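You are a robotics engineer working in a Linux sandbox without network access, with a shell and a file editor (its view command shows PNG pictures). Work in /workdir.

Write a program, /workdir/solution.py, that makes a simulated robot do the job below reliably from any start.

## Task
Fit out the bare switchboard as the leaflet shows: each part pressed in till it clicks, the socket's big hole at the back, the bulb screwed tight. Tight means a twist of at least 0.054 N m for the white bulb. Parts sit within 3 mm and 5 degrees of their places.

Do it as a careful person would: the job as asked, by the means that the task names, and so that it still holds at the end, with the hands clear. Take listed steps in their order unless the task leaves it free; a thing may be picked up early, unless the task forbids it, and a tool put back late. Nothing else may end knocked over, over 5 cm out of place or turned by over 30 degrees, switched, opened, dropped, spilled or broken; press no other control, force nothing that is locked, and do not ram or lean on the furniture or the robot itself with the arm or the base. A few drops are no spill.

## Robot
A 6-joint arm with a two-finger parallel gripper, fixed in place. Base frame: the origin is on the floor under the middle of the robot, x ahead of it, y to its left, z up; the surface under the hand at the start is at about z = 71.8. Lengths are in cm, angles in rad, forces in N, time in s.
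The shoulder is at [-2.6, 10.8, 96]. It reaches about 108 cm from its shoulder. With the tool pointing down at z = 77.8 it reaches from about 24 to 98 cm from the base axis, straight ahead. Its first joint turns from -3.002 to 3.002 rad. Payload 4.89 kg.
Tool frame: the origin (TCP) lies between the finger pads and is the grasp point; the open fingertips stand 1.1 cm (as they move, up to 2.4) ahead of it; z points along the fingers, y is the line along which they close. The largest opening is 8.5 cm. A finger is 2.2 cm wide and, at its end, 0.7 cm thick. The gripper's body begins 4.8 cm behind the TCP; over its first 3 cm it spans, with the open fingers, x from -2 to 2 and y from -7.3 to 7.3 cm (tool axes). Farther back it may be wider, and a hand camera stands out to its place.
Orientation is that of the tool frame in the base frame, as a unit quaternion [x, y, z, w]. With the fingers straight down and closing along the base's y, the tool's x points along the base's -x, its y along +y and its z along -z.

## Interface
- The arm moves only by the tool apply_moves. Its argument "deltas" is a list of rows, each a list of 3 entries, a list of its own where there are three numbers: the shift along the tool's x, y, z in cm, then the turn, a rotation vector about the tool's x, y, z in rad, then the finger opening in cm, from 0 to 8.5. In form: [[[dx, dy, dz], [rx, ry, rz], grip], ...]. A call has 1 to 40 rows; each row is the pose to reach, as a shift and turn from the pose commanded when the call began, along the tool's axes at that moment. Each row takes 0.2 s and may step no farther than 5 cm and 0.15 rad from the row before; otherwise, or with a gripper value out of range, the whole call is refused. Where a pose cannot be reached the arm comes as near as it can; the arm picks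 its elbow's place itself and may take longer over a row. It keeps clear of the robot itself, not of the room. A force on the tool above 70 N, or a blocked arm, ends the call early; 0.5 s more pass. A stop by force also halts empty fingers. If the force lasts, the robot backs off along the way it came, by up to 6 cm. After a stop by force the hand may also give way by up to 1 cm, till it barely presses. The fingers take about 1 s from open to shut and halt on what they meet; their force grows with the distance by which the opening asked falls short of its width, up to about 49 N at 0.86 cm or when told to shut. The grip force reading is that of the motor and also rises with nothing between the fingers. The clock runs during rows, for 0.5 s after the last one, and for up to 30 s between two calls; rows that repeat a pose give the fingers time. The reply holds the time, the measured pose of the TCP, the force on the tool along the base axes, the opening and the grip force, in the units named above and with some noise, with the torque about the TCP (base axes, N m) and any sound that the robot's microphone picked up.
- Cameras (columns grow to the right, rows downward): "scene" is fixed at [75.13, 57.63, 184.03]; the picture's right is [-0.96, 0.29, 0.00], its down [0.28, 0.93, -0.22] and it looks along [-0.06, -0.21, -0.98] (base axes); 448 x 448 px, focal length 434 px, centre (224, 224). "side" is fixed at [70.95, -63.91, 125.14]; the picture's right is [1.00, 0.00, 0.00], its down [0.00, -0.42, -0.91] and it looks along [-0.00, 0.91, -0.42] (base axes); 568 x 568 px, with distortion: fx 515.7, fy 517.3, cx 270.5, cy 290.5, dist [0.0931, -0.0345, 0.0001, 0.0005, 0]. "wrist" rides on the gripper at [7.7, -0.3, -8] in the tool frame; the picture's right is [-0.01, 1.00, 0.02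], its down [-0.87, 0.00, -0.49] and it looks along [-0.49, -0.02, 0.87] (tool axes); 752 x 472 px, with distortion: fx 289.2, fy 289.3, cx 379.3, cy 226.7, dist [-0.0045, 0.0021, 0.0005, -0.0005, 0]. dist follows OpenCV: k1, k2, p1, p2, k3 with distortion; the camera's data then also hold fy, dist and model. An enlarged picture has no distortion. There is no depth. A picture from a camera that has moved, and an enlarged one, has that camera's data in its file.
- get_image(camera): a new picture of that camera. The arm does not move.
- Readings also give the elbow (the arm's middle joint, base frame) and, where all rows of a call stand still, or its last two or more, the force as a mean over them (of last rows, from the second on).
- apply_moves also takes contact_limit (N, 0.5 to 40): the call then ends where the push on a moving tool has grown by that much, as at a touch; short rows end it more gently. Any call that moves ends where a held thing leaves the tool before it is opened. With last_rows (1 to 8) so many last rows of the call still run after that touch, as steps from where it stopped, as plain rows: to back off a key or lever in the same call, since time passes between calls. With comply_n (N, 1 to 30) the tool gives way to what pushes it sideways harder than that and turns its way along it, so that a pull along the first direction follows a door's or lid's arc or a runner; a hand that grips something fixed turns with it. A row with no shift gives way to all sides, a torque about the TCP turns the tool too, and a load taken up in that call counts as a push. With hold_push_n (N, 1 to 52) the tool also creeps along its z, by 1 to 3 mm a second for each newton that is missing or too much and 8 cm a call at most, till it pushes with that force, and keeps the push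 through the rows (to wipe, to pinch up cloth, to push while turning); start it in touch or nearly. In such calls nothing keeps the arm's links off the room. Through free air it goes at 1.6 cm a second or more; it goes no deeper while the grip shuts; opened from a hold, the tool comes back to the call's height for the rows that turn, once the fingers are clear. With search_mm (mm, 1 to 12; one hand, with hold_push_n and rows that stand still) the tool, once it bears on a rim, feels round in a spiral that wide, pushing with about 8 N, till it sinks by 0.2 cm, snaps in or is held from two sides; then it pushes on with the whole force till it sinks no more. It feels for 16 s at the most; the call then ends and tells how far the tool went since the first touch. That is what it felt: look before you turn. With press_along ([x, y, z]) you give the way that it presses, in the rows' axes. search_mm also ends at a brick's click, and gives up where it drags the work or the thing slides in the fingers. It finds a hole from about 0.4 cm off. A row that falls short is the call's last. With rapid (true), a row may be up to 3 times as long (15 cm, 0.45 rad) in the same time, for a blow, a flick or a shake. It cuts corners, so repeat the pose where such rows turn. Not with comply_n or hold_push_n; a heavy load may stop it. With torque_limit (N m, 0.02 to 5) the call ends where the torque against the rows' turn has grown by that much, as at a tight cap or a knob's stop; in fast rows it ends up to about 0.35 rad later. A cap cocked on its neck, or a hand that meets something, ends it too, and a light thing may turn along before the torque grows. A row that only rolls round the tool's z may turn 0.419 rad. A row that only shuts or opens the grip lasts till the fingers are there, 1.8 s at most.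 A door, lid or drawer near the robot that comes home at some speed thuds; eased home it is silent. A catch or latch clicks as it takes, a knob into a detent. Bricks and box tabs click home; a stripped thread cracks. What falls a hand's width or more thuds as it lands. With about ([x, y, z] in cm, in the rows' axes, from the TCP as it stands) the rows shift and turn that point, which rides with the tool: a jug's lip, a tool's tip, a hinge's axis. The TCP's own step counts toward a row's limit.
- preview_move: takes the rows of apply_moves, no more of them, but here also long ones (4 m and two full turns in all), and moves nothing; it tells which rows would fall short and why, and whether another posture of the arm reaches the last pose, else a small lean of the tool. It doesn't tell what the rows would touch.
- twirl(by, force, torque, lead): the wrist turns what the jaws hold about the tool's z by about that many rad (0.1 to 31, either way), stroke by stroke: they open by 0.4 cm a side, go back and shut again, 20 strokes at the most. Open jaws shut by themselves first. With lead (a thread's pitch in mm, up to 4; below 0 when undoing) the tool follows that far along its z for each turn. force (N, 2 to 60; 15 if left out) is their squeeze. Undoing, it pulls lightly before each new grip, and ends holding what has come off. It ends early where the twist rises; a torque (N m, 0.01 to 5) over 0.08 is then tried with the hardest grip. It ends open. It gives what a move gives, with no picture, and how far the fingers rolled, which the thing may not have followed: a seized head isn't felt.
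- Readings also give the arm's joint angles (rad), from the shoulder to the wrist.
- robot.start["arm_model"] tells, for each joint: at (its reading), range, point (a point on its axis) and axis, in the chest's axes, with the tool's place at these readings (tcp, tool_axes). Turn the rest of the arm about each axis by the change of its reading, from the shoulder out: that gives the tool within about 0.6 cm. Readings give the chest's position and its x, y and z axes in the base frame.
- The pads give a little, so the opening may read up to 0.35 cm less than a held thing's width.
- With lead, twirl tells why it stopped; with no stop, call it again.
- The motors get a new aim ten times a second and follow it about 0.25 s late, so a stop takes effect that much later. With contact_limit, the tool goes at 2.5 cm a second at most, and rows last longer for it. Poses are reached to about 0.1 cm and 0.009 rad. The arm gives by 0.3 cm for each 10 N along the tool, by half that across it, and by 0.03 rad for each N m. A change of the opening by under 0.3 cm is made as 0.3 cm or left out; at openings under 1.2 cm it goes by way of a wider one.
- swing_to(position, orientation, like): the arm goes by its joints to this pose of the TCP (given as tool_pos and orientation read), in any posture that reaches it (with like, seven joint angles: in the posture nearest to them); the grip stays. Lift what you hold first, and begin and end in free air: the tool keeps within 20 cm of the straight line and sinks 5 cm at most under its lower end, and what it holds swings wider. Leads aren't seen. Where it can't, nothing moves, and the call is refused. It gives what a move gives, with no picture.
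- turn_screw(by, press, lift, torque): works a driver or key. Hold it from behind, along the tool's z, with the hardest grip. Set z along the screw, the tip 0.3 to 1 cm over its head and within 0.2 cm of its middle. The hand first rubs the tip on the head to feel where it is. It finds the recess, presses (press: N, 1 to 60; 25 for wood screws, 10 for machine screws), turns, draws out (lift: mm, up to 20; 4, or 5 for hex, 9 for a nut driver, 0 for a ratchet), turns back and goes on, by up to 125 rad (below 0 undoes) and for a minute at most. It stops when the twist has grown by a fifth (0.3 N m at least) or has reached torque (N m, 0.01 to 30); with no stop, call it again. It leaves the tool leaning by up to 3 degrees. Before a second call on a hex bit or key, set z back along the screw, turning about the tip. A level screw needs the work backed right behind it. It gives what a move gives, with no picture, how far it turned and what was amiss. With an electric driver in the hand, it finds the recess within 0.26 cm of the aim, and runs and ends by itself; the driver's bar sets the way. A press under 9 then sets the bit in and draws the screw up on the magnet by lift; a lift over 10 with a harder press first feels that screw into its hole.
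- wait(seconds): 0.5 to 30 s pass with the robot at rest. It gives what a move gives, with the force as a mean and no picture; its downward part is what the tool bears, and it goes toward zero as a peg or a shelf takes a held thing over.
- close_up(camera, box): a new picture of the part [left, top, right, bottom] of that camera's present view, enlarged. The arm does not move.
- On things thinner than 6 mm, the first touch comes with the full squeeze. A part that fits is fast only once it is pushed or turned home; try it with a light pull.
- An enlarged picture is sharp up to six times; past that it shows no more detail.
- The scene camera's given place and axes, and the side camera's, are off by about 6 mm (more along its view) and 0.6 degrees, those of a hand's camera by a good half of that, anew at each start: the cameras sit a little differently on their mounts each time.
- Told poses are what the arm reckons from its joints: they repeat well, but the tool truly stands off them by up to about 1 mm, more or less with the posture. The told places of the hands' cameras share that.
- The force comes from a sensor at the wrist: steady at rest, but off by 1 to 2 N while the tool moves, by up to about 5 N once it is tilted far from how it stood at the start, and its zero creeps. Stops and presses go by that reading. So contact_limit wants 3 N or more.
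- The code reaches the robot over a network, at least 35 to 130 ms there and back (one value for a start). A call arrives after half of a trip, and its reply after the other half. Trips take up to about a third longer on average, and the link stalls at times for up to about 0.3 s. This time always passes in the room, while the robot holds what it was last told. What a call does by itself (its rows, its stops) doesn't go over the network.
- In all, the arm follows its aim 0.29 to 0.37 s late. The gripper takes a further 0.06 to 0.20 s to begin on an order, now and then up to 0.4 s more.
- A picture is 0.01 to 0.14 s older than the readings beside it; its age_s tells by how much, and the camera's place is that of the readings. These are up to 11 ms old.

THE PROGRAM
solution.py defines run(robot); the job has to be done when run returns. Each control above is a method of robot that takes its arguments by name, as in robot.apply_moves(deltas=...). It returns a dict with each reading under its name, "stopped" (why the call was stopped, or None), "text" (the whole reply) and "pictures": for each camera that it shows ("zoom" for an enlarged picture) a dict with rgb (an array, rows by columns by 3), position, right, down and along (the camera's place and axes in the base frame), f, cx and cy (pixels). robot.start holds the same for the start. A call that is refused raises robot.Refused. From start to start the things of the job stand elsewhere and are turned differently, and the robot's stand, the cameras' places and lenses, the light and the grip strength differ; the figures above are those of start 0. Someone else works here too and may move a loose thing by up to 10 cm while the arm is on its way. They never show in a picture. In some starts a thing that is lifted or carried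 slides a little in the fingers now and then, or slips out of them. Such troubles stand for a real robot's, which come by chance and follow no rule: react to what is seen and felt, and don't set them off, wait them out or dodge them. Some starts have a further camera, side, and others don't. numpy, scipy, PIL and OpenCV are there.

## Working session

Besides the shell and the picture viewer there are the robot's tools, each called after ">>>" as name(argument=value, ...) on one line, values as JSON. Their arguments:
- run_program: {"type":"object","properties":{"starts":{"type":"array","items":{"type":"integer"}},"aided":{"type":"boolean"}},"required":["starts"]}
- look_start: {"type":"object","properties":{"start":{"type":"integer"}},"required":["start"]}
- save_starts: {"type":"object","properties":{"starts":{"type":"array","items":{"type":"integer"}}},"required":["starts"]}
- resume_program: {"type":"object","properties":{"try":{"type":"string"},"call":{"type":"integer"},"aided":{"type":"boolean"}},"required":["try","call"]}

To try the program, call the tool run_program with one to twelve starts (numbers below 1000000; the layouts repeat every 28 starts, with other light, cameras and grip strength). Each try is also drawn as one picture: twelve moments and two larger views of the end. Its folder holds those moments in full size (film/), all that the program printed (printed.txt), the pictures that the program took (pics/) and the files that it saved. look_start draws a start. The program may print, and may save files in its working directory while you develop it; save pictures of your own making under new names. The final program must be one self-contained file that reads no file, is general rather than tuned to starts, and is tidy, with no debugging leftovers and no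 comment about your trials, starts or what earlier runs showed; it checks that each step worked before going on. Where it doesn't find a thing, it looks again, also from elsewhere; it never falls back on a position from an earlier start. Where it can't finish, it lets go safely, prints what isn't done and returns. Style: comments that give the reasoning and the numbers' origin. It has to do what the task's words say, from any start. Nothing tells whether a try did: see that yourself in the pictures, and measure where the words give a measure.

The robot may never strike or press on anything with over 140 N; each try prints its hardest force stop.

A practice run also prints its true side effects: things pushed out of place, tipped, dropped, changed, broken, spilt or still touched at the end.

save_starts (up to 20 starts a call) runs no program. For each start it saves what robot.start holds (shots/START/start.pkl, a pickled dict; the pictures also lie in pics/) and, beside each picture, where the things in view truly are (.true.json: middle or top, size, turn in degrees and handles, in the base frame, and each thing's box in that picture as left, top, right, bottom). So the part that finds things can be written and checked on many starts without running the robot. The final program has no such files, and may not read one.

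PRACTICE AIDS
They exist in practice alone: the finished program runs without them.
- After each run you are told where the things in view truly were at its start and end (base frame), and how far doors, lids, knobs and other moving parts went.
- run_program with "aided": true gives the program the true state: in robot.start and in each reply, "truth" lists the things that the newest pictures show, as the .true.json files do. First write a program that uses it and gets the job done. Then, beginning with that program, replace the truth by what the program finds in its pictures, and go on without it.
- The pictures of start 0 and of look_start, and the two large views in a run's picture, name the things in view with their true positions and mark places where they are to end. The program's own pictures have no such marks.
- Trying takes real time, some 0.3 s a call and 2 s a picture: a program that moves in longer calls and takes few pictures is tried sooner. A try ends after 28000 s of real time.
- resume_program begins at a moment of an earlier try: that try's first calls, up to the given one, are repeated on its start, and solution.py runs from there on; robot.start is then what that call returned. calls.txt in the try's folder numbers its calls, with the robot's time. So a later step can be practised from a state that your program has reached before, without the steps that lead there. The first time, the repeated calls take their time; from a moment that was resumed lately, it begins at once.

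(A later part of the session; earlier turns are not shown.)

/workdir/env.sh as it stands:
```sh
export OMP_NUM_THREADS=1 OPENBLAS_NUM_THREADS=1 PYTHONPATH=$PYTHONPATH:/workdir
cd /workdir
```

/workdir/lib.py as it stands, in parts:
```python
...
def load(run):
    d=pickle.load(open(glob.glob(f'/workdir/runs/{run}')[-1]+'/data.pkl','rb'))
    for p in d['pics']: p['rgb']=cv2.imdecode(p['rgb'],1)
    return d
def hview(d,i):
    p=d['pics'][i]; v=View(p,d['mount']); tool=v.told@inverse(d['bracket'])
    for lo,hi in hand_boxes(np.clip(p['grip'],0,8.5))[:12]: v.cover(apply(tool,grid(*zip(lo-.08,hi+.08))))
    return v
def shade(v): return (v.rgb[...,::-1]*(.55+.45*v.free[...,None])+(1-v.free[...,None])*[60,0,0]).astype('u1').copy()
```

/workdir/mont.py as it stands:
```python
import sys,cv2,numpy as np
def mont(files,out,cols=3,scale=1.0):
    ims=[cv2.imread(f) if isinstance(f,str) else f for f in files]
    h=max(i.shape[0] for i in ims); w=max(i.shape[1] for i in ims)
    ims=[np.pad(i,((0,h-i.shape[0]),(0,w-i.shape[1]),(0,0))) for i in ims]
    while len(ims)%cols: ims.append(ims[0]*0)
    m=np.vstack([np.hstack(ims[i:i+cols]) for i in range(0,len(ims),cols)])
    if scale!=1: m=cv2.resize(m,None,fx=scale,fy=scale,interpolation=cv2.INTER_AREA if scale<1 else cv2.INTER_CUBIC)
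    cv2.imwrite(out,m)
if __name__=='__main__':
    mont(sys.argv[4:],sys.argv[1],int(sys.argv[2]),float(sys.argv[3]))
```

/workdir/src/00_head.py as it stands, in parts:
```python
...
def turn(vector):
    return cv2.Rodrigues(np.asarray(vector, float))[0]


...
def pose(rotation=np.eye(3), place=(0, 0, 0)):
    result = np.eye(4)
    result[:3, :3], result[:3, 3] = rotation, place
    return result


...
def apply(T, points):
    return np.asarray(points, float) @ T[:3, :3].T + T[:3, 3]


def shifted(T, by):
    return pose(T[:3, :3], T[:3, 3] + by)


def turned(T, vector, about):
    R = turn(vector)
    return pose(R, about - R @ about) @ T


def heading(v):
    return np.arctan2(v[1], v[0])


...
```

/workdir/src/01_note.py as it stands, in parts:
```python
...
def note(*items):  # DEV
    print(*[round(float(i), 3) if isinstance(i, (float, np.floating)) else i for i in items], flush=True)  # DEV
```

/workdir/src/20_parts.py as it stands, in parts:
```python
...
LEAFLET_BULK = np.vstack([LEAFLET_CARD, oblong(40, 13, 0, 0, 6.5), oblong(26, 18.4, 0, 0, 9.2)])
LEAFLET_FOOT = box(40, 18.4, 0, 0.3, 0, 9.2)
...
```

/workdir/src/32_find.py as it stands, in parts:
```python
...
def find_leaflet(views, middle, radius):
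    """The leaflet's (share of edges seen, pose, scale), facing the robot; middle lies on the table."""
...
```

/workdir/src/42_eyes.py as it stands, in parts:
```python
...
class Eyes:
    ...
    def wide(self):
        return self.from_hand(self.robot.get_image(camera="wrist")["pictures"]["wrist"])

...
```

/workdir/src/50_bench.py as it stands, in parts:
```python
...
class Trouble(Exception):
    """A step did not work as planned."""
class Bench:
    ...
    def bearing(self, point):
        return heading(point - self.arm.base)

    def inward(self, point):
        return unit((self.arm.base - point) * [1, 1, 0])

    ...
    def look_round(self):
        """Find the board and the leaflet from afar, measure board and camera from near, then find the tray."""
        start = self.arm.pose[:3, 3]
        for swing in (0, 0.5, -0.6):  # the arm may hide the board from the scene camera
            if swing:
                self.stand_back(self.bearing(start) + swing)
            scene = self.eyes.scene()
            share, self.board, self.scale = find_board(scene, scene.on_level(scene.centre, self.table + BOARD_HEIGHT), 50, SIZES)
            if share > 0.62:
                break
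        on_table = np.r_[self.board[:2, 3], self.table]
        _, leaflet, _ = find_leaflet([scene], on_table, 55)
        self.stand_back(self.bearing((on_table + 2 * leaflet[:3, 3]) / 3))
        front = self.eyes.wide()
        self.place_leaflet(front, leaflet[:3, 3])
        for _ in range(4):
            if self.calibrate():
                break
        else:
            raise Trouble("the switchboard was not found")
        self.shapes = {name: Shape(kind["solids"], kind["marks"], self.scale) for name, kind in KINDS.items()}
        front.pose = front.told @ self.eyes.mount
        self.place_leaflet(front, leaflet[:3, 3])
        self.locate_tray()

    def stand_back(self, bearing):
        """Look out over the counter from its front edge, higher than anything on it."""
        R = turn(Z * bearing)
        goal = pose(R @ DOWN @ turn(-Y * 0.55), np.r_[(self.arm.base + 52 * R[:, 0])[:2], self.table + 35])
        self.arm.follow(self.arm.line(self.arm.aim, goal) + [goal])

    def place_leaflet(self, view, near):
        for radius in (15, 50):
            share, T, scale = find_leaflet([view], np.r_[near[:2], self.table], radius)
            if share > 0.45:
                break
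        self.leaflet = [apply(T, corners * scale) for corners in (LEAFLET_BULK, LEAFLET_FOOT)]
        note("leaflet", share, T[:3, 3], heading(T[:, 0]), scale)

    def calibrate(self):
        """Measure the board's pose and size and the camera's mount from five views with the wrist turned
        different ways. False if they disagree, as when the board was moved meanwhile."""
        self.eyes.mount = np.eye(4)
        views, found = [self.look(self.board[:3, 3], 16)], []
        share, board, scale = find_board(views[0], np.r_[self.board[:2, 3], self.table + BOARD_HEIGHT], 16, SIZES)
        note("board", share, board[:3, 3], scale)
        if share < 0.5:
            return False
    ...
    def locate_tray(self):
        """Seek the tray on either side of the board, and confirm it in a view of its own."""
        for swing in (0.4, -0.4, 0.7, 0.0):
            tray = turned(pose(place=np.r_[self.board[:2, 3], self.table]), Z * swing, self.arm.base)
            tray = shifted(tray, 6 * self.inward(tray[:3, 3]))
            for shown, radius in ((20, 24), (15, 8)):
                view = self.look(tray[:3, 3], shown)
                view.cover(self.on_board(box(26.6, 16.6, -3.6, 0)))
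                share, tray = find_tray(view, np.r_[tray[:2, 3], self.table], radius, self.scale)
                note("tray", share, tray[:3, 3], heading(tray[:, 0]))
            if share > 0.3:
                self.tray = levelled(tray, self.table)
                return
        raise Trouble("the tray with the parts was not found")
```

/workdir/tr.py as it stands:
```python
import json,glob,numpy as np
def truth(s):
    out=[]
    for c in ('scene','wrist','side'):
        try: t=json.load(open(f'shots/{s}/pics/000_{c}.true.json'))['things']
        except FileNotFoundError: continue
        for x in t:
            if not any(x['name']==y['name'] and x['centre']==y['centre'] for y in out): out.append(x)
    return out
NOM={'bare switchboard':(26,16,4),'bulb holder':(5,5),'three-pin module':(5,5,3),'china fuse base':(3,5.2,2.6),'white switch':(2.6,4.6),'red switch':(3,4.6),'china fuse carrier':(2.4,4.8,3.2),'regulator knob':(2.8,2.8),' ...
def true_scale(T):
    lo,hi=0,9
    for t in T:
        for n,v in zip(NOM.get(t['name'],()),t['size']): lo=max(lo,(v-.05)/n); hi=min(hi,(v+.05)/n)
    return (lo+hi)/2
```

>>> run_program(starts=[0,1,2,4,9,10,11,13,19,21,23,26], aided=true)

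```text
start 0: the program ran to its end; ended at 83 s after 56 calls; force stops 0; side effects: none; picture: runs/011_start0/film.png
truly, at the start (base frame, cm): bare switchboard middle [69.4, 37.1, 73.7], turned -31.0 degrees; bulb holder middle [43.6, 61.9, 74.5], turned -55.0 degrees; three-pin module middle [47.6, 74.9, 74.0], turned -175.0 degrees; china fuse base middle [45.9, 54.1, 73.8], turned 121.0 degrees; pilot lamp middle [40.6, 51.1, 73.6], turned -44.0 degrees; white switch middle [31.2, 59.1, 73.2], turned 35.0 degrees; white switch middle [46.4, 47.6, 74.0], turned 136.0 degrees; fan regulator middle [39.2, 68.3, 74.2], turned -55.0 degrees; red switch middle [53.1, 50.0, 74.0], turned 32.0 degrees; china fuse carrier middle [53.3, 60.4, 74.1], turned 123.0 degrees; regulator knob middle [36.5, 60.8, 73.5], turned 100.0 degrees; blue adaptor middle [49.1, 66.6, 74.3], turned -55.0 degrees; white bulb middle [62.4, 59.3, 73.6], turned 160.0 degrees; fittings board middle [45.8, 59.8, 72.7], turned -55.0 degrees
truly, at the end (base frame, cm): bare switchboard middle [69.4, 37.1, 73.7], turned -31.0 degrees; bulb holder middle [43.6, 61.9, 74.5], turned -55.0 degrees; three-pin module middle [47.6, 74.9, 74.0], turned -175.0 degrees; china fuse base middle [45.9, 54.1, 73.8], turned 121.0 degrees; pilot lamp middle [40.6, 51.1, 73.6], turned -44.0 degrees; white switch middle [31.2, 59.1, 73.2], turned 35.0 degrees; white switch middle [46.4, 47.6, 74.0], turned 136.0 degrees; fan regulator middle [39.2, 68.3, 74.2], turned -55.0 degrees; red switch middle [53.1, 50.0, 74.0], turned 32.0 degrees; china fuse carrier middle [53.3, 60.4, 74.1], turned 123.0 degrees; regulator knob middle [36.5, 60.8, 73.5], turned 100.0 degrees; blue adaptor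 middle [49.1, 66.6, 74.3], turned -55.0 degrees; white bulb middle [62.4, 59.3, 73.6], turned 160.0 degrees; fittings board middle [45.8, 59.8, 72.7], turned -55.0 degrees
truly, parts that move: matchbox tray slides from 0 (shut) to 34 (open) mm: 0 at the start, 0 to 0 on the way, 0 at the end
leaflet 0.763 [88.844  6.094 72.049] -0.83 0.93
board 0.822 [69.459 37.249 74.841] 0.94
calibration [ 0.003  0.201 -0.085 -0.472 -0.     0.    -0.005 -0.146 -0.073 -0.011  0.012] [0.862 0.997 0.998 1.    1.   ]
touch 0.571
leaflet 0.749 [89.28   5.749 71.953] -0.824 0.95
tray 0.848 [45.703 59.658 71.782] -0.959
tray 0.875 [45.736 59.65  71.805] -0.957
82.8 13.900788126

start 1: the program ran to its end; ended at 81 s after 55 calls; force stops 0; side effects: none; picture: runs/011_start1/film.png
truly, at the start (base frame, cm): bare switchboard middle [69.8, 36.1, 73.6], turned -53.0 degrees; bulb holder middle [41.8, 70.2, 74.5], turned -103.0 degrees; three-pin module middle [48.0, 76.3, 73.9], turned -86.0 degrees; china fuse base middle [61.9, 59.5, 73.8], turned 83.0 degrees; pilot lamp middle [49.0, 56.7, 73.5], turned 74.0 degrees; white switch middle [38.9, 76.1, 73.1], turned -33.0 degrees; white switch middle [57.2, 51.9, 73.9], turned -38.0 degrees; fan regulator middle [48.3, 64.3, 74.1], turned -178.0 degrees; red switch middle [54.7, 62.8, 73.9], turned -153.0 degrees; china fuse carrier middle [60.0, 68.3, 74.0], turned 143.0 degrees; regulator knob middle [39.1, 57.6, 72.6], turned 136.0 degrees; blue adaptor middle [53.9, 73.0, 74.2], turned -37.0 degrees; white bulb middle [65.8, 64.0, 76.0], turned -40.0 degrees; switchboard leaflet middle [94.5, 9.8, 84.0], turned -64.0 degrees
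truly, at the end (base frame, cm): bare switchboard middle [69.8, 36.1, 73.6], turned -53.0 degrees; bulb holder middle [41.8, 70.2, 74.5], turned -103.0 degrees; three-pin module middle [48.0, 76.3, 73.9], turned -86.0 degrees; china fuse base middle [61.9, 59.5, 73.8], turned 83.0 degrees; pilot lamp middle [49.0, 56.7, 73.5], turned 74.0 degrees; white switch middle [38.9, 76.1, 73.1], turned -33.0 degrees; white switch middle [57.2, 51.9, 73.9], turned -38.0 degrees; fan regulator middle [48.3, 64.3, 74.1], turned -178.0 degrees; red switch middle [54.7, 62.8, 73.9], turned -153.0 degrees; china fuse carrier middle [60.0, 68.3, 74.0], turned 143.0 degrees; regulator knob middle [39.1, 57.6, 72.6], turned 136.0 degrees; blue adaptor middle [53.9, 73.0, 74.2], turned -37.0 degrees; white bulb middle [65.8, 64.0, 76.0], turned -40.0 degrees; fittings board middle [52.9, 65.2, 72.6], turned -37.0 degrees
truly, parts that move: matchbox tray slides from 0 (shut) to 35 (open) mm: 0 at the start, 0 to 0 on the way, 0 at the end
leaflet 0.889 [86.254  6.723 71.727] -1.13 0.93
board 0.966 [69.262 35.741 77.035] 0.94
calibration [ 0.011  0.19   0.129  0.02   0.002  0.005 -0.01  -0.078  0.239  0.468 -0.007] [0.998 1.    1.    1.    1.   ]
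touch -0.129
leaflet 0.885 [86.784  6.89  71.524] -1.119 0.93
tray 0.731 [52.903 65.326 71.577] -0.632
tray 0.845 [52.918 65.148 71.635] -0.632
81.0 13.74879744

start 2: the program ran to its end; ended at 87 s after 56 calls; force stops 0; side effects: none; picture: runs/011_start2/film.png
truly, at the start (base frame, cm): bare switchboard middle [67.6, 43.3, 74.7], turned -38.0 degrees; bulb holder middle [37.8, 65.3, 75.5], turned 163.0 degrees; three-pin module middle [38.0, 81.1, 75.0], turned 76.0 degrees; china fuse base middle [41.0, 56.7, 74.8], turned -100.0 degrees; pilot lamp middle [37.5, 48.9, 73.8], turned 106.0 degrees; white switch middle [29.3, 68.1, 75.0], turned -14.0 degrees; white switch middle [44.5, 46.7, 75.0], turned 120.0 degrees; fan regulator middle [34.3, 71.0, 75.2], turned -61.0 degrees; red switch middle [49.2, 51.8, 75.0], turned -179.0 degrees; china fuse carrier middle [54.0, 67.7, 74.3], turned 49.0 degrees; regulator knob middle [34.1, 59.7, 74.5], turned -131.0 degrees; blue adaptor middle [43.3, 71.3, 75.3], turned -44.0 degrees; white bulb middle [53.8, 61.2, 77.0], turned 66.0 degrees
truly, at the end (base frame, cm): bare switchboard middle [67.6, 43.3, 74.7], turned -38.0 degrees; bulb holder middle [37.8, 65.3, 75.5], turned 163.0 degrees; three-pin module middle [38.0, 81.1, 75.0], turned 76.0 degrees; china fuse base middle [41.0, 56.7, 74.8], turned -100.0 degrees; pilot lamp middle [37.5, 48.9, 73.8], turned 106.0 degrees; white switch middle [29.3, 68.1, 75.0], turned -14.0 degrees; white switch middle [44.5, 46.7, 75.0], turned 120.0 degrees; fan regulator middle [34.3, 71.0, 75.2], turned -61.0 degrees; red switch middle [49.2, 51.8, 75.0], turned -179.0 degrees; china fuse carrier middle [54.0, 67.7, 74.3],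 turned 49.0 degrees; regulator knob middle [34.1, 59.7, 74.5], turned -131.0 degrees; blue adaptor middle [43.3, 71.3, 75.3], turned -44.0 degrees; white bulb middle [53.8, 61.2, 77.0], turned 66.0 degrees; fittings board middle [41.4, 63.9, 73.7], turned -44.0 degrees
truly, parts that move: matchbox tray slides from 0 (shut) to 34 (open) mm: 0 at the start, 0 to 0 on the way, 0 at the end
leaflet 0.834 [91.842 14.158 71.343] -0.687 1.02
board 0.971 [67.383 43.41  76.602] 0.94
calibration [ 0.001 -0.091 -0.284  0.902 -0.003 -0.003 -0.004 -0.036 -0.046 -0.021 -0.021] [0.999 1.    1.    1.    1.   ]
touch 0.016
leaflet 0.843 [90.597 13.946 72.578] -0.685 0.99
tray 0.804 [41.485 63.909 72.726] -0.76
tray 0.841 [41.465 63.856 72.783] -0.76
87.3 14.708817184

start 4: the program ran to its end; ended at 84 s after 55 calls; force stops 0; side effects: none; picture: runs/011_start4/film.png
truly, at the start (base frame, cm): bare switchboard middle [79.2, 37.3, 74.5], turned -62.0 degrees; bulb holder middle [41.9, 58.0, 75.3], turned 62.0 degrees; three-pin module middle [49.4, 71.9, 74.1], turned -38.0 degrees; china fuse base middle [55.6, 41.9, 74.6], turned -167.0 degrees; pilot lamp middle [59.0, 62.1, 73.9], turned 20.0 degrees; white switch middle [34.9, 54.3, 74.8], turned -15.0 degrees; white switch middle [52.6, 49.0, 74.8], turned -142.0 degrees; fan regulator middle [49.5, 55.9, 75.0], turned -83.0 degrees; red switch middle [60.4, 44.6, 74.8], turned 66.0 degrees; china fuse carrier middle [45.6, 40.4, 73.8], turned -115.0 degrees; regulator knob middle [41.7, 68.2, 73.5], turned 140.0 degrees; blue adaptor middle [53.2, 61.0, 75.1], turned -40.0 degrees; white bulb middle [64.2, 51.5, 76.8], turned 126.0 degrees; fittings board middle [51.7, 53.4, 73.5],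 turned -40.0 degrees
truly, at the end (base frame, cm): bare switchboard middle [79.2, 37.3, 74.5], turned -62.0 degrees; bulb holder middle [41.9, 58.0, 75.3], turned 62.0 degrees; three-pin module middle [49.4, 71.9, 74.1], turned -38.0 degrees; china fuse base middle [55.6, 41.9, 74.6], turned -167.0 degrees; pilot lamp middle [59.0, 62.1, 73.9], turned 20.0 degrees; white switch middle [34.9, 54.3, 74.8], turned -15.0 degrees; white switch middle [52.6, 49.0, 74.8], turned -142.0 degrees; fan regulator middle [49.5, 55.9, 75.0], turned -83.0 degrees; red switch middle [60.4, 44.6, 74.8], turned 66.0 degrees; china fuse carrier middle [45.6, 40.4, 73.8], turned -115.0 degrees; regulator knob middle [41.7, 68.2, 73.5], turned 140.0 degrees; blue adaptor middle [53.2, 61.0, 75.1], turned -40.0 degrees; white bulb middle [64.2, 51.5, 76.8], turned 126.0 degrees; fittings board middle [51.7, 53.4, 73.5], turned -40.0 degrees
truly, parts that move: power key slides from 0 (shut) to 2 (open) mm: -0 at the start, -0 to -0 on the way, -0 at the end; matchbox tray slides from 0 (shut) to 34 (open) mm: 0 at the start, 0 to 0 on the way, 0 at the end
leaflet 0.802 [94.244  2.356 71.316] -0.909 0.97
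board 0.915 [79.742 37.918 74.585] 1.0
calibration [-0.001 -0.243 -0.461  1.023  0.001  0.003  0.002 -0.364 -0.144  0.424 -0.035] [0.954 1.    1.    1.    1.   ]
touch -0.362
leaflet 0.801 [92.738  2.347 72.185] -0.91 0.93
tray 0.842 [51.758 53.415 72.555] -0.702
tray 0.831 [51.783 53.419 72.557] -0.702
83.9 13.834508944

start 9: the program ran to its end; ended at 82 s after 55 calls; force stops 0; side effects: none; picture: runs/011_start9/film.png
truly, at the start (base frame, cm): bare switchboard middle [70.1, 42.5, 74.0], turned 44.0 degrees; bulb holder middle [45.2, 62.0, 74.9], turned -62.0 degrees; three-pin module middle [45.4, 79.7, 74.3], turned 180.0 degrees; china fuse base middle [49.3, 57.3, 74.1], turned 104.0 degrees; pilot lamp middle [38.7, 56.3, 73.8], turned 2.0 degrees; white switch middle [32.9, 67.7, 74.2], turned 143.0 degrees; white switch middle [48.6, 47.5, 74.2], turned 105.0 degrees; fan regulator middle [39.1, 72.1, 74.5], turned -29.0 degrees; red switch middle [56.0, 53.6, 74.2], turned 121.0 degrees; china fuse carrier middle [56.3, 63.8, 74.4], turned 130.0 degrees; regulator knob middle [34.0, 62.2, 73.7], turned -5.0 degrees; blue adaptor middle [50.9, 70.4, 74.6], turned -50.0 degrees; white bulb middle [61.5, 57.7, 76.5], turned -141.0 degrees
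truly, at the end (base frame, cm): bare switchboard middle [70.1, 42.5, 74.0], turned 44.0 degrees; bulb holder middle [45.2, 62.0, 74.9], turned -62.0 degrees; three-pin module middle [45.4, 79.7, 74.3], turned 180.0 degrees; china fuse base middle [49.3, 57.3, 74.1], turned 104.0 degrees; pilot lamp middle [38.7, 56.3, 73.8], turned 2.0 degrees; white switch middle [32.9, 67.7, 74.2], turned 143.0 degrees; white switch middle [48.6, 47.5, 74.2], turned 105.0 degrees; fan regulator middle [39.1, 72.1, 74.5], turned -29.0 degrees; red switch middle [56.0, 53.6, 74.2], turned 121.0 degrees; china fuse carrier middle [56.3, 63.8, 74.4], turned 130.0 degrees; regulator knob middle [34.0, 62.2, 73.7], turned -5.0 degrees; blue adaptor middle [50.9, 70.4, 74.6], turned -50.0 degrees; white bulb middle [61.5, 57.7, 76.5], turned -141.0 degrees; fittings board middle [47.8, 62.2, 72.8], turned -50.0 degrees
truly, parts that move: power key slides from 0 (shut) to 2 (open) mm: -0 at the start, -0 to -0 on the way, -0 at the end; matchbox tray slides from 0 (shut) to 33 (open) mm: 0 at the start, 0 to 0 on the way, 0 at the end
leaflet 0.698 [88.292 13.485 71.745] -0.751 0.97
board 0.939 [69.156 42.572 78.594] 1.0
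calibration [ 0.006  0.336 -0.407 -0.1   -0.002  0.002 -0.005 -0.572 -0.106  0.068 -0.   ] [1.    0.993 1.    0.995 0.997]
touch 0.178
leaflet 0.651 [88.517 13.178 71.751] -0.735 0.97
tray 0.765 [47.927 62.221 71.777] -0.863
tray 0.711 [48.007 62.188 71.749] -0.86
81.8 14.092257724

start 10: the program ran to its end; ended at 82 s after 55 calls; force stops 0; side effects: none; picture: runs/011_start10/film.png
truly, at the start (base frame, cm): bare switchboard middle [82.2, 34.0, 74.3], turned -55.0 degrees; bulb holder middle [48.7, 66.4, 75.2], turned -150.0 degrees; three-pin module middle [38.4, 59.4, 74.4], turned 100.0 degrees; china fuse base middle [55.9, 46.9, 74.4], turned 79.0 degrees; pilot lamp middle [60.3, 40.8, 74.2], turned 106.0 degrees; white switch middle [41.6, 51.4, 74.6], turned -28.0 degrees; white switch middle [57.1, 38.2, 74.6], turned 121.0 degrees; fan regulator middle [52.5, 52.5, 74.8], turned 106.0 degrees; red switch middle [64.5, 42.3, 74.6], turned 40.0 degrees; china fuse carrier middle [50.2, 44.4, 74.3], turned -169.0 degrees; regulator knob middle [46.1, 50.8, 74.1], turned 43.0 degrees; blue adaptor middle [60.7, 63.4, 74.1], turned -135.0 degrees; white bulb middle [65.9, 61.9, 74.2], turned -68.0 degrees
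truly, at the end (base frame, cm): bare switchboard middle [82.2, 34.0, 74.3], turned -55.0 degrees; bulb holder middle [48.7, 66.4, 75.2], turned -150.0 degrees; three-pin module middle [38.4, 59.4, 74.4], turned 100.0 degrees; china fuse base middle [55.9, 46.9, 74.4], turned 79.0 degrees; pilot lamp middle [60.3, 40.8, 74.2], turned 106.0 degrees; white switch middle [41.6, 51.4, 74.6], turned -28.0 degrees; white switch middle [57.1, 38.2, 74.6], turned 121.0 degrees; fan regulator middle [52.5, 52.5, 74.8], turned 106.0 degrees; red switch middle [64.5, 42.3, 74.6], turned 40.0 degrees; china fuse carrier middle [50.2, 44.4, 74.3], turned -169.0 degrees; regulator knob middle [46.1, 50.8, 74.1], turned 43.0 degrees; blue adaptor middle [60.7, 63.4, 74.1], turned -135.0 degrees; white bulb middle [65.9, 61.9, 74.2], turned -68.0 degrees; fittings board middle [53.9, 52.1, 73.2], turned -43.0 degrees
truly, parts that move: matchbox tray slides from 0 (shut) to 35 (open) mm: 0 at the start, 0 to 0 on the way, 0 at the end
leaflet 0.808 [96.578  1.511 71.681] -0.913 0.95
board 0.965 [82.557 34.53  75.456] 1.0
calibration [-0.011 -0.33  -0.389  0.561 -0.007 -0.007  0.007 -0.034 -0.599  0.304 -0.023] [0.998 1.    1.    1.    1.   ]
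touch -0.078
leaflet 0.826 [95.645  1.242 72.042] -0.925 0.93
tray 0.855 [53.84  52.215 72.188] -0.765
tray 0.833 [53.856 52.207 72.27 ] -0.762
81.8 14.534131102

start 11: the program ran to its end; ended at 36 s after 15 calls; force stops 0; side effects: none; picture: runs/011_start11/film.png
truly, at the start (base frame, cm): bare switchboard middle [77.8, 38.1, 73.6], turned -48.0 degrees; bulb holder middle [50.9, 72.0, 74.5], turned -158.0 degrees; three-pin module middle [55.6, 80.4, 73.7], turned -118.0 degrees; china fuse base middle [61.5, 52.2, 73.8], turned 123.0 degrees; pilot lamp middle [52.9, 53.6, 73.5], turned 126.0 degrees; white switch middle [44.0, 68.8, 73.9], turned 125.0 degrees; white switch middle [55.9, 47.2, 73.9], turned -16.0 degrees; fan regulator middle [51.3, 63.7, 74.1], turned -156.0 degrees; red switch middle [58.6, 57.8, 73.9], turned 144.0 degrees; china fuse carrier middle [59.2, 41.8, 72.9], turned -7.0 degrees; regulator knob middle [48.3, 56.9, 73.4], turned -177.0 degrees; blue adaptor middle [60.1, 68.4, 74.2], turned -61.0 degrees; white bulb middle [69.5, 68.3, 73.5], turned -95.0 degrees
truly, at the end (base frame, cm): bare switchboard middle [77.8, 38.1, 73.6], turned -48.0 degrees; bulb holder middle [50.9, 72.0, 74.5], turned -158.0 degrees; three-pin module middle [55.6, 80.4, 73.7], turned -118.0 degrees; china fuse base middle [61.5, 52.2, 73.8], turned 123.0 degrees; pilot lamp middle [52.9, 53.6, 73.5], turned 126.0 degrees; white switch middle [44.0, 68.8, 73.9], turned 125.0 degrees; white switch middle [55.9, 47.2, 73.9], turned -16.0 degrees; fan regulator middle [51.3, 63.7, 74.1], turned -156.0 degrees; red switch middle [58.6, 57.8, 73.9], turned 144.0 degrees; china fuse carrier middle [59.2, 41.8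, 72.9], turned -7.0 degrees; regulator knob middle [48.3, 56.9, 73.4], turned -177.0 degrees; blue adaptor middle [60.1, 68.4, 74.2], turned -61.0 degrees; white bulb middle [69.5, 68.3, 73.5], turned -95.0 degrees; fittings board middle [55.9, 61.6, 72.6], turned -61.0 degrees; eggshell half middle [93.1, 47.9, 72.9], turned -110.0 degrees
leaflet 0.362 [51.538 40.057 71.799] -0.872 1.0
board 0.947 [76.992 38.041 77.695] 0.94
calibration [-0.007  0.307 -0.334  0.055 -0.004 -0.003  0.008 -0.39  -0.119  0.282 -0.006] [0.97  0.985 0.986 1.    0.651]
Traceback (most recent call last):
  File "solution.py", line 1051, in run
    b.look_round(); first=len(r.pics); c=b.tray[:3,3]+Z*2; u=b.inward(c); t=np.cross(Z,u)
    ~~~~~~~~~~~~^^
  File "solution.py", line 932, in look_round
    if self.calibrate():
       ~~~~~~~~~~~~~~^^
  File "solution.py", line 998, in calibrate
    error = self.feel_board()
  File "solution.py", line 1012, in feel_board
    self.go_to_any(pose(R, spot + height * Z - tip_reach(0) * R[:, 2]) for height in (3, 5) for R in leans)
    ~~~~~~~~~~~~~~^^^^^^^^^^^^^^^^^^^^^^^^^^^^^^^^^^^^^^^^^^^^^^^^^^^^^^^^^^^^^^^^^^^^^^^^^^^^^^^^^^^^^^^^^
  File "solution.py", line 905, in go_to_any
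    raise Trouble("no place to look from")
<run_path>.Trouble: no place to look from
35.8 14.431299476

start 13: the program ran to its end; ended at 88 s after 55 calls; force stops 0; side effects: none; picture: runs/011_start13/film.png
truly, at the start (base frame, cm): bare switchboard middle [75.0, 41.3, 74.3], turned -141.0 degrees; bulb holder middle [50.8, 72.1, 75.2], turned -11.0 degrees; three-pin module middle [56.0, 80.7, 74.6], turned 120.0 degrees; china fuse base middle [57.0, 59.5, 74.4], turned 100.0 degrees; pilot lamp middle [44.7, 55.3, 73.7], turned -156.0 degrees; white switch middle [39.4, 67.5, 74.6], turned -164.0 degrees; white switch middle [56.5, 46.3, 74.6], turned -89.0 degrees; fan regulator middle [55.3, 65.4, 74.8], turned -179.0 degrees; red switch middle [60.3, 54.5, 74.6], turned 122.0 degrees; china fuse carrier middle [65.1, 63.6, 74.7], turned 124.0 degrees; regulator knob middle [44.3, 61.0, 74.0], turned -177.0 degrees; blue adaptor middle [60.4, 70.8, 74.9], turned -53.0 degrees; white bulb middle [69.6, 56.8, 76.9], turned 93.0 degrees
truly, at the end (base frame, cm): bare switchboard middle [75.0, 41.3, 74.3], turned -141.0 degrees; bulb holder middle [50.8, 72.1, 75.2], turned -11.0 degrees; three-pin module middle [56.0, 80.7, 74.6], turned 120.0 degrees; china fuse base middle [57.0, 59.5, 74.4], turned 100.0 degrees; pilot lamp middle [44.7, 55.3, 73.7], turned -156.0 degrees; white switch middle [39.4, 67.5, 74.6], turned -164.0 degrees; white switch middle [56.5, 46.3, 74.6], turned -89.0 degrees; fan regulator middle [55.3, 65.4, 74.8], turned -179.0 degrees; red switch middle [60.3, 54.5, 74.6], turned 122.0 degrees; china fuse carrier middle [65.1, 63.6, 74.7], turned 124.0 degrees; regulator knob middle [44.3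, 61.0, 74.0], turned -177.0 degrees; blue adaptor middle [60.4, 70.8, 74.9], turned -53.0 degrees; white bulb middle [69.6, 56.8, 76.9], turned 93.0 degrees; fittings board middle [56.4, 62.9, 73.1], turned -56.0 degrees
truly, parts that move: matchbox tray slides from 0 (shut) to 37 (open) mm: 0 at the start, 0 to 0 on the way, 0 at the end
leaflet 0.744 [94.961  6.283 72.074] -0.95 0.93
board 0.919 [74.086 40.677 80.772] 1.0
calibration [ 0.006 -0.424 -0.198  0.257  0.001  0.005 -0.004 -0.159 -0.284 -0.017 -0.008] [0.977 0.994 1.    1.    1.   ]
touch -0.01
leaflet 0.754 [94.717  6.297 71.84 ] -0.947 0.93
tray 0.724 [56.4   62.976 71.818] -0.978
tray 0.732 [56.387 62.896 71.928] -0.976
88.0 14.018966612

start 19: the program ran to its end; ended at 81 s after 56 calls; force stops 0; side effects: none; picture: runs/011_start19/film.png
truly, at the start (base frame, cm): bare switchboard middle [63.7, 45.3, 73.4], turned -34.0 degrees; bulb holder middle [38.4, 70.8, 74.3], turned -79.0 degrees; three-pin module middle [36.1, 88.9, 73.4], turned -177.0 degrees; china fuse base middle [45.0, 65.2, 73.5], turned 160.0 degrees; pilot lamp middle [32.9, 65.7, 73.2], turned 34.0 degrees; white switch middle [25.6, 68.8, 73.7], turned -107.0 degrees; white switch middle [46.4, 54.5, 73.7], turned -55.0 degrees; fan regulator middle [29.2, 75.3, 73.9], turned -28.0 degrees; red switch middle [50.7, 60.9, 73.7], turned -110.0 degrees; china fuse carrier middle [48.1, 71.8, 73.8], turned 141.0 degrees; regulator knob middle [33.7, 61.9, 73.1], turned -129.0 degrees; blue adaptor middle [44.2, 82.7, 73.2], turned -60.0 degrees; white bulb middle [54.1, 67.0, 75.8], turned -91.0 degrees
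truly, at the end (base frame, cm): bare switchboard middle [63.7, 45.3, 73.4], turned -34.0 degrees; bulb holder middle [38.4, 70.8, 74.3], turned -79.0 degrees; three-pin module middle [36.1, 88.9, 73.4], turned -177.0 degrees; china fuse base middle [45.0, 65.2, 73.5], turned 160.0 degrees; pilot lamp middle [32.9, 65.7, 73.2], turned 34.0 degrees; white switch middle [25.6, 68.8, 73.7], turned -107.0 degrees; white switch middle [46.4, 54.5, 73.7], turned -55.0 degrees; fan regulator middle [29.2, 75.3, 73.9], turned -28.0 degrees; red switch middle [50.7, 60.9, 73.7], turned -110.0 degrees; china fuse carrier middle [48.1, 71.8, 73.8], turned 141.0 degrees; regulator knob middle [33.7, 61.9, 73.1], turned -129.0 degrees; blue adaptor middle [44.2, 82.7, 73.2], turned -60.0 degrees; white bulb middle [54.1, 67.0, 75.8], turned -91.0 degrees; fittings board middle [40.5, 68.9, 72.2], turned -39.0 degrees
truly, parts that move: matchbox tray slides from 0 (shut) to 38 (open) mm: 0 at the start, 0 to 0 on the way, 0 at the end
leaflet 0.662 [83.905 17.566 71.883] -0.957 0.91
board 0.835 [62.832 45.154 76.328] 1.0
calibration [-0.003  0.779  0.055 -0.617 -0.005 -0.     0.003 -0.457  0.058  0.493  0.009] [0.867 1.    0.99  1.    0.992]
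touch 0.194
leaflet 0.687 [85.978 16.875 71.053] -0.957 0.91
tray 0.753 [40.549 68.916 71.182] -0.689
tray 0.779 [40.472 68.808 71.277] -0.686
81.0 13.828591279

start 21: the program ran to its end; ended at 83 s after 55 calls; force stops 0; side effects: none; picture: runs/011_start21/film.png
truly, at the start (base frame, cm): bare switchboard middle [89.9, 35.4, 73.8], turned -54.0 degrees; bulb holder middle [63.5, 62.7, 74.7], turned 103.0 degrees; three-pin module middle [55.5, 56.0, 74.1], turned -68.0 degrees; china fuse base middle [65.3, 54.6, 73.9], turned -157.0 degrees; pilot lamp middle [58.3, 50.6, 74.0], turned 83.0 degrees; white switch middle [52.0, 65.2, 74.0], turned -109.0 degrees; white switch middle [67.2, 44.7, 74.0], turned 63.0 degrees; fan regulator middle [64.2, 74.5, 74.3], turned -109.0 degrees; red switch middle [72.0, 51.9, 74.0], turned -14.0 degrees; china fuse carrier middle [73.4, 60.8, 74.2], turned 127.0 degrees; regulator knob middle [48.4, 62.1, 73.5], turned -21.0 degrees; blue adaptor middle [56.2, 71.5, 74.4], turned -158.0 degrees; white bulb middle [78.2, 54.4, 76.3], turned -140.0 degrees
truly, at the end (base frame, cm): bare switchboard middle [89.9, 35.4, 73.8], turned -54.0 degrees; bulb holder middle [63.5, 62.7, 74.7], turned 103.0 degrees; three-pin module middle [55.5, 56.0, 74.1], turned -68.0 degrees; china fuse base middle [65.3, 54.6, 73.9], turned -157.0 degrees; pilot lamp middle [58.3, 50.6, 74.0], turned 83.0 degrees; white switch middle [52.0, 65.2, 74.0], turned -109.0 degrees; white switch middle [67.2, 44.7, 74.0], turned 63.0 degrees; fan regulator middle [64.2, 74.5, 74.3], turned -109.0 degrees; red switch middle [72.0, 51.9, 74.0], turned -14.0 degrees; china fuse carrier middle [73.4, 60.8, 74.2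], turned 127.0 degrees; regulator knob middle [48.4, 62.1, 73.5], turned -21.0 degrees; blue adaptor middle [56.2, 71.5, 74.4], turned -158.0 degrees; white bulb middle [78.2, 54.4, 76.3], turned -140.0 degrees; fittings board middle [64.8, 59.7, 72.6], turned -53.0 degrees
leaflet 0.766 [105.631   1.681  71.384] -0.998 0.99
board 0.968 [89.151 35.108 78.763] 1.0
calibration [-0.003 -0.247 -0.254  0.064  0.003 -0.005 -0.001  0.093 -0.098 -0.212 -0.001] [0.996 0.969 1.    1.    1.   ]
touch -0.222
leaflet 0.771 [104.316   1.526  71.73 ] -1.004 0.97
tray 0.753 [64.951 59.604 71.558] -0.922
tray 0.69 [64.977 59.6   71.576] -0.918
82.9 14.157406517

start 23: the program ran to its end; ended at 85 s after 55 calls; force stops 0; side effects: none; picture: runs/011_start23/film.png
truly, at the start (base frame, cm): bare switchboard middle [77.5, 55.4, 73.3], turned -48.0 degrees; bulb holder middle [35.7, 74.5, 74.2], turned 170.0 degrees; three-pin module middle [39.9, 82.0, 73.6], turned -60.0 degrees; china fuse base middle [47.6, 66.3, 73.4], turned 70.0 degrees; pilot lamp middle [44.0, 59.7, 73.6], turned 33.0 degrees; white switch middle [31.6, 68.3, 73.6], turned 35.0 degrees; white switch middle [48.0, 58.0, 73.6], turned 0.0 degrees; fan regulator middle [40.9, 70.2, 73.8], turned -41.0 degrees; red switch middle [55.0, 63.7, 73.6], turned 144.0 degrees; china fuse carrier middle [54.3, 73.8, 73.7], turned 146.0 degrees; regulator knob middle [30.2, 76.8, 72.3], turned 19.0 degrees; blue adaptor middle [53.6, 84.0, 72.8], turned 14.0 degrees; white bulb middle [63.6, 74.2, 73.7], turned 99.0 degrees
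truly, at the end (base frame, cm): bare switchboard middle [77.5, 55.4, 73.3], turned -48.0 degrees; bulb holder middle [35.7, 74.5, 74.2], turned 170.0 degrees; three-pin module middle [39.9, 82.0, 73.6], turned -60.0 degrees; china fuse base middle [47.6, 66.3, 73.4], turned 70.0 degrees; pilot lamp middle [44.0, 59.7, 73.6], turned 33.0 degrees; white switch middle [31.6, 68.3, 73.6], turned 35.0 degrees; white switch middle [48.0, 58.0, 73.6], turned 0.0 degrees; fan regulator middle [40.9, 70.2, 73.8], turned -41.0 degrees; red switch middle [55.0, 63.7, 73.6], turned 144.0 degrees; china fuse carrier middle [54.3, 73.8, 73.7], turned 146.0 degrees; regulator knob middle [30.2, 76.8, 72.3], turned 19.0 degrees; blue adaptor middle [53.6, 84.0, 72.8], turned 14.0 degrees; white bulb middle [63.6, 74.2, 73.7], turned 99.0 degrees; fittings board middle [46.9, 70.2, 72.2], turned -34.0 degrees
truly, parts that move: matchbox tray slides from 0 (shut) to 35 (open) mm: 0 at the start, 0 to 0 on the way, 0 at the end
leaflet 0.762 [96.324 22.006 71.862] -0.81 0.95
board 0.964 [76.828 55.019 78.044] 0.94
calibration [-0.001 -0.193 -0.245 -0.54   0.005 -0.003 -0.002  0.092 -0.24  -0.321  0.016] [1.    0.971 0.997 1.    1.   ]
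touch 0.014
leaflet 0.748 [95.986 21.712 71.472] -0.814 0.95
tray 0.848 [46.866 70.119 71.074] -0.599
tray 0.844 [46.882 70.166 71.133] -0.598
84.4 14.075571128

start 26: the program ran to its end; ended at 78 s after 55 calls; force stops 0; side effects: none; picture: runs/011_start26/film.png
truly, at the start (base frame, cm): bare switchboard middle [79.7, 35.7, 74.2], turned -57.0 degrees; bulb holder middle [50.8, 63.7, 75.0], turned 156.0 degrees; three-pin module middle [53.1, 80.0, 74.4], turned 11.0 degrees; china fuse base middle [58.6, 53.7, 74.3], turned -149.0 degrees; pilot lamp middle [50.1, 55.8, 74.1], turned 110.0 degrees; white switch middle [38.3, 69.5, 74.3], turned -103.0 degrees; white switch middle [53.1, 49.8, 74.5], turned 86.0 degrees; fan regulator middle [43.8, 75.1, 74.5], turned 114.0 degrees; red switch middle [54.5, 59.1, 74.5], turned 52.0 degrees; china fuse carrier middle [59.5, 41.1, 73.5], turned -58.0 degrees; regulator knob middle [45.1, 61.4, 74.0], turned 145.0 degrees; blue adaptor middle [58.2, 70.1, 74.8], turned -60.0 degrees; white bulb middle [68.9, 65.0, 74.1], turned 16.0 degrees
truly, at the end (base frame, cm): bare switchboard middle [79.7, 35.7, 74.2], turned -57.0 degrees; bulb holder middle [50.8, 63.7, 75.0], turned 156.0 degrees; three-pin module middle [53.1, 80.0, 74.4], turned 11.0 degrees; china fuse base middle [58.6, 53.7, 74.3], turned -149.0 degrees; pilot lamp middle [50.1, 55.8, 74.1], turned 110.0 degrees; white switch middle [38.3, 69.5, 74.3], turned -103.0 degrees; white switch middle [53.1, 49.8, 74.5], turned 86.0 degrees; fan regulator middle [43.8, 75.1, 74.5], turned 114.0 degrees; red switch middle [54.5, 59.1, 74.5], turned 52.0 degrees; china fuse carrier middle [59.5, 41.1, 73.5], turned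 -58.0 degrees; regulator knob middle [45.1, 61.4, 74.0], turned 145.0 degrees; blue adaptor middle [58.2, 70.1, 74.8], turned -60.0 degrees; white bulb middle [68.9, 65.0, 74.1], turned 16.0 degrees; fittings board middle [54.3, 63.6, 73.2], turned -60.0 degrees
truly, parts that move: matchbox tray slides from 0 (shut) to 39 (open) mm: 0 at the start, 0 to 0 on the way, 0 at the end
leaflet 0.792 [94.297  4.905 71.069] -1.105 0.99
board 0.963 [79.948 35.873 75.488] 0.94
calibration [-0.002 -0.173 -0.171  0.606 -0.002  0.001  0.002 -0.082 -0.038 -0.298 -0.012] [0.992 1.    1.    1.    1.   ]
touch -0.145
leaflet 0.776 [92.504  5.116 72.515] -1.088 0.95
tray 0.869 [54.372 63.603 72.278] -1.052
tray 0.802 [54.399 63.58  72.216] -1.048
77.7 14.485397912
```

```bash
ls /workdir/runs
```

```text
003_start0
004_start1
005_start21
006_start11
006_start23
007_start24
008_start24
009_start24
010_start13
010_start21
011_start0
011_start1
011_start10
011_start11
011_start13
011_start19
011_start2
011_start21
011_start23
011_start26
011_start4
011_start9
```

```bash
. /workdir/env.sh
python3 - <<'E'
p='src/50_bench.py'; s=open(p).read()
a=s.index("        on_table = np.r_[self.board[:2, 3], self.table]\n"); b=s.index("        for _ in range(4):\n            if self.calibrate")
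s=s[:a]+"        front, leaflet = self.locate_leaflet()\n"+s[b:]
s=s.replace("        self.place_leaflet(front, leaflet[:3, 3])\n","        self.place_leaflet(front, leaflet, 6)\n")
a=s.index("    def place_leaflet"); b=s.index("    def calibrate")
s=s[:a]+'''    def beside_board(self, swing):
        """The point on the table that lies so many rad round the robot from the board."""
        return self.arm.base + turn(Z * swing) @ (np.r_[self.board[:2, 3], self.table] - self.arm.base)

    def locate_leaflet(self):
        """The leaflet is the one tall thing near the work. Returns a view of it, and its place."""
        for swing in (-0.4, 0.4, -0.7, -0.15):
            self.stand_back(self.bearing(self.beside_board(swing)))
            view = self.eyes.wide()
            place = self.place_leaflet(view, self.beside_board(swing), 30)
            if place is not None:
                return view, place
        raise Trouble("the leaflet was not found")

    def place_leaflet(self, view, near, radius):
        share, T, scale = find_leaflet([view], np.r_[near[:2], self.table], radius)
        note("leaflet", share, T[:3, 3], heading(T[:, 0]), scale)
        if share < 0.52:
            return None
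        self.leaflet = [apply(T, corners * scale) for corners in (LEAFLET_BULK, LEAFLET_FOOT)]
        return T[:3, 3]

'''+s[b:]
s=s.replace('''            tray = turned(pose(place=np.r_[self.board[:2, 3], self.table]), Z * swing, self.arm.base)
            tray = shifted(tray, 6 * self.inward(tray[:3, 3]))
''','''            tray = pose(place=self.beside_board(swing) + 6 * self.inward(self.beside_board(swing)))
''').replace("if share > 0.3:\n                self.tray","if share > 0.5:\n                self.tray")
open(p,'w').write(s)
E
cat > exp/t4.py <<'E'
from lib import *
ims=[]
for s,k in ((0,0),(1,2),(2,6),(4,2),(10,6),(13,2),(19,8),(23,6),(26,4)):
    d=load(f'011_start{s}'); ims.append(shade(hview(d,d['first']+k)))
    b=d['truth'][0]; print(s,d['scale'],true_scale(d['truth']),d['table'],b['foot_top_z'],d['board'][:3,3]-b['centre'])
print(d['pics'][-1]['truth'][0])
mont(ims,'v/a.png',3,.85)
E
python3 exp/t4.py
```

```text
0 0.9349 0.9342329545454546 71.8539269125291 [71.8, 75.6] [ 0.05 -0.04  1.89]
1 0.9657 0.9645432692307693 71.72035920074639 [71.7, 75.6] [ 0.09 -0.01  1.98]
2 0.9422 0.9413461538461538 72.7971109087667 [72.8, 76.6] [-0.04  0.01  1.87]
4 0.9396 0.940472027972028 72.5965362141235 [72.7, 76.4] [-0.02 -0.05  1.85]
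10 0.9704 0.9693750000000001 72.37332160568934 [72.4, 76.3] [-0.09  0.1   1.95]
13 1.0834 1.0830128205128204 72.0810371927524 [72.1, 76.4] [ 0.01 -0.1   2.11]
19 1.0212 1.0200320512820513 71.34111464740604 [71.3, 75.4] [0.02 0.01 2.03]
23 1.0186 1.0179487179487179 71.21221313708891 [71.3, 75.4] [-0.05  0.07  1.99]
26 0.9268 0.9260416666666667 72.30635649308024 [72.4, 76.1] [ 0.06 -0.01  1.81]
{'name': 'bare switchboard', 'centre': [79.7, 35.7, 74.2], 'size': [24.1, 14.8, 3.7], 'yaw': -57.0, 'tilt': 0, 'foot_top_z': [72.4, 76.1]}
```

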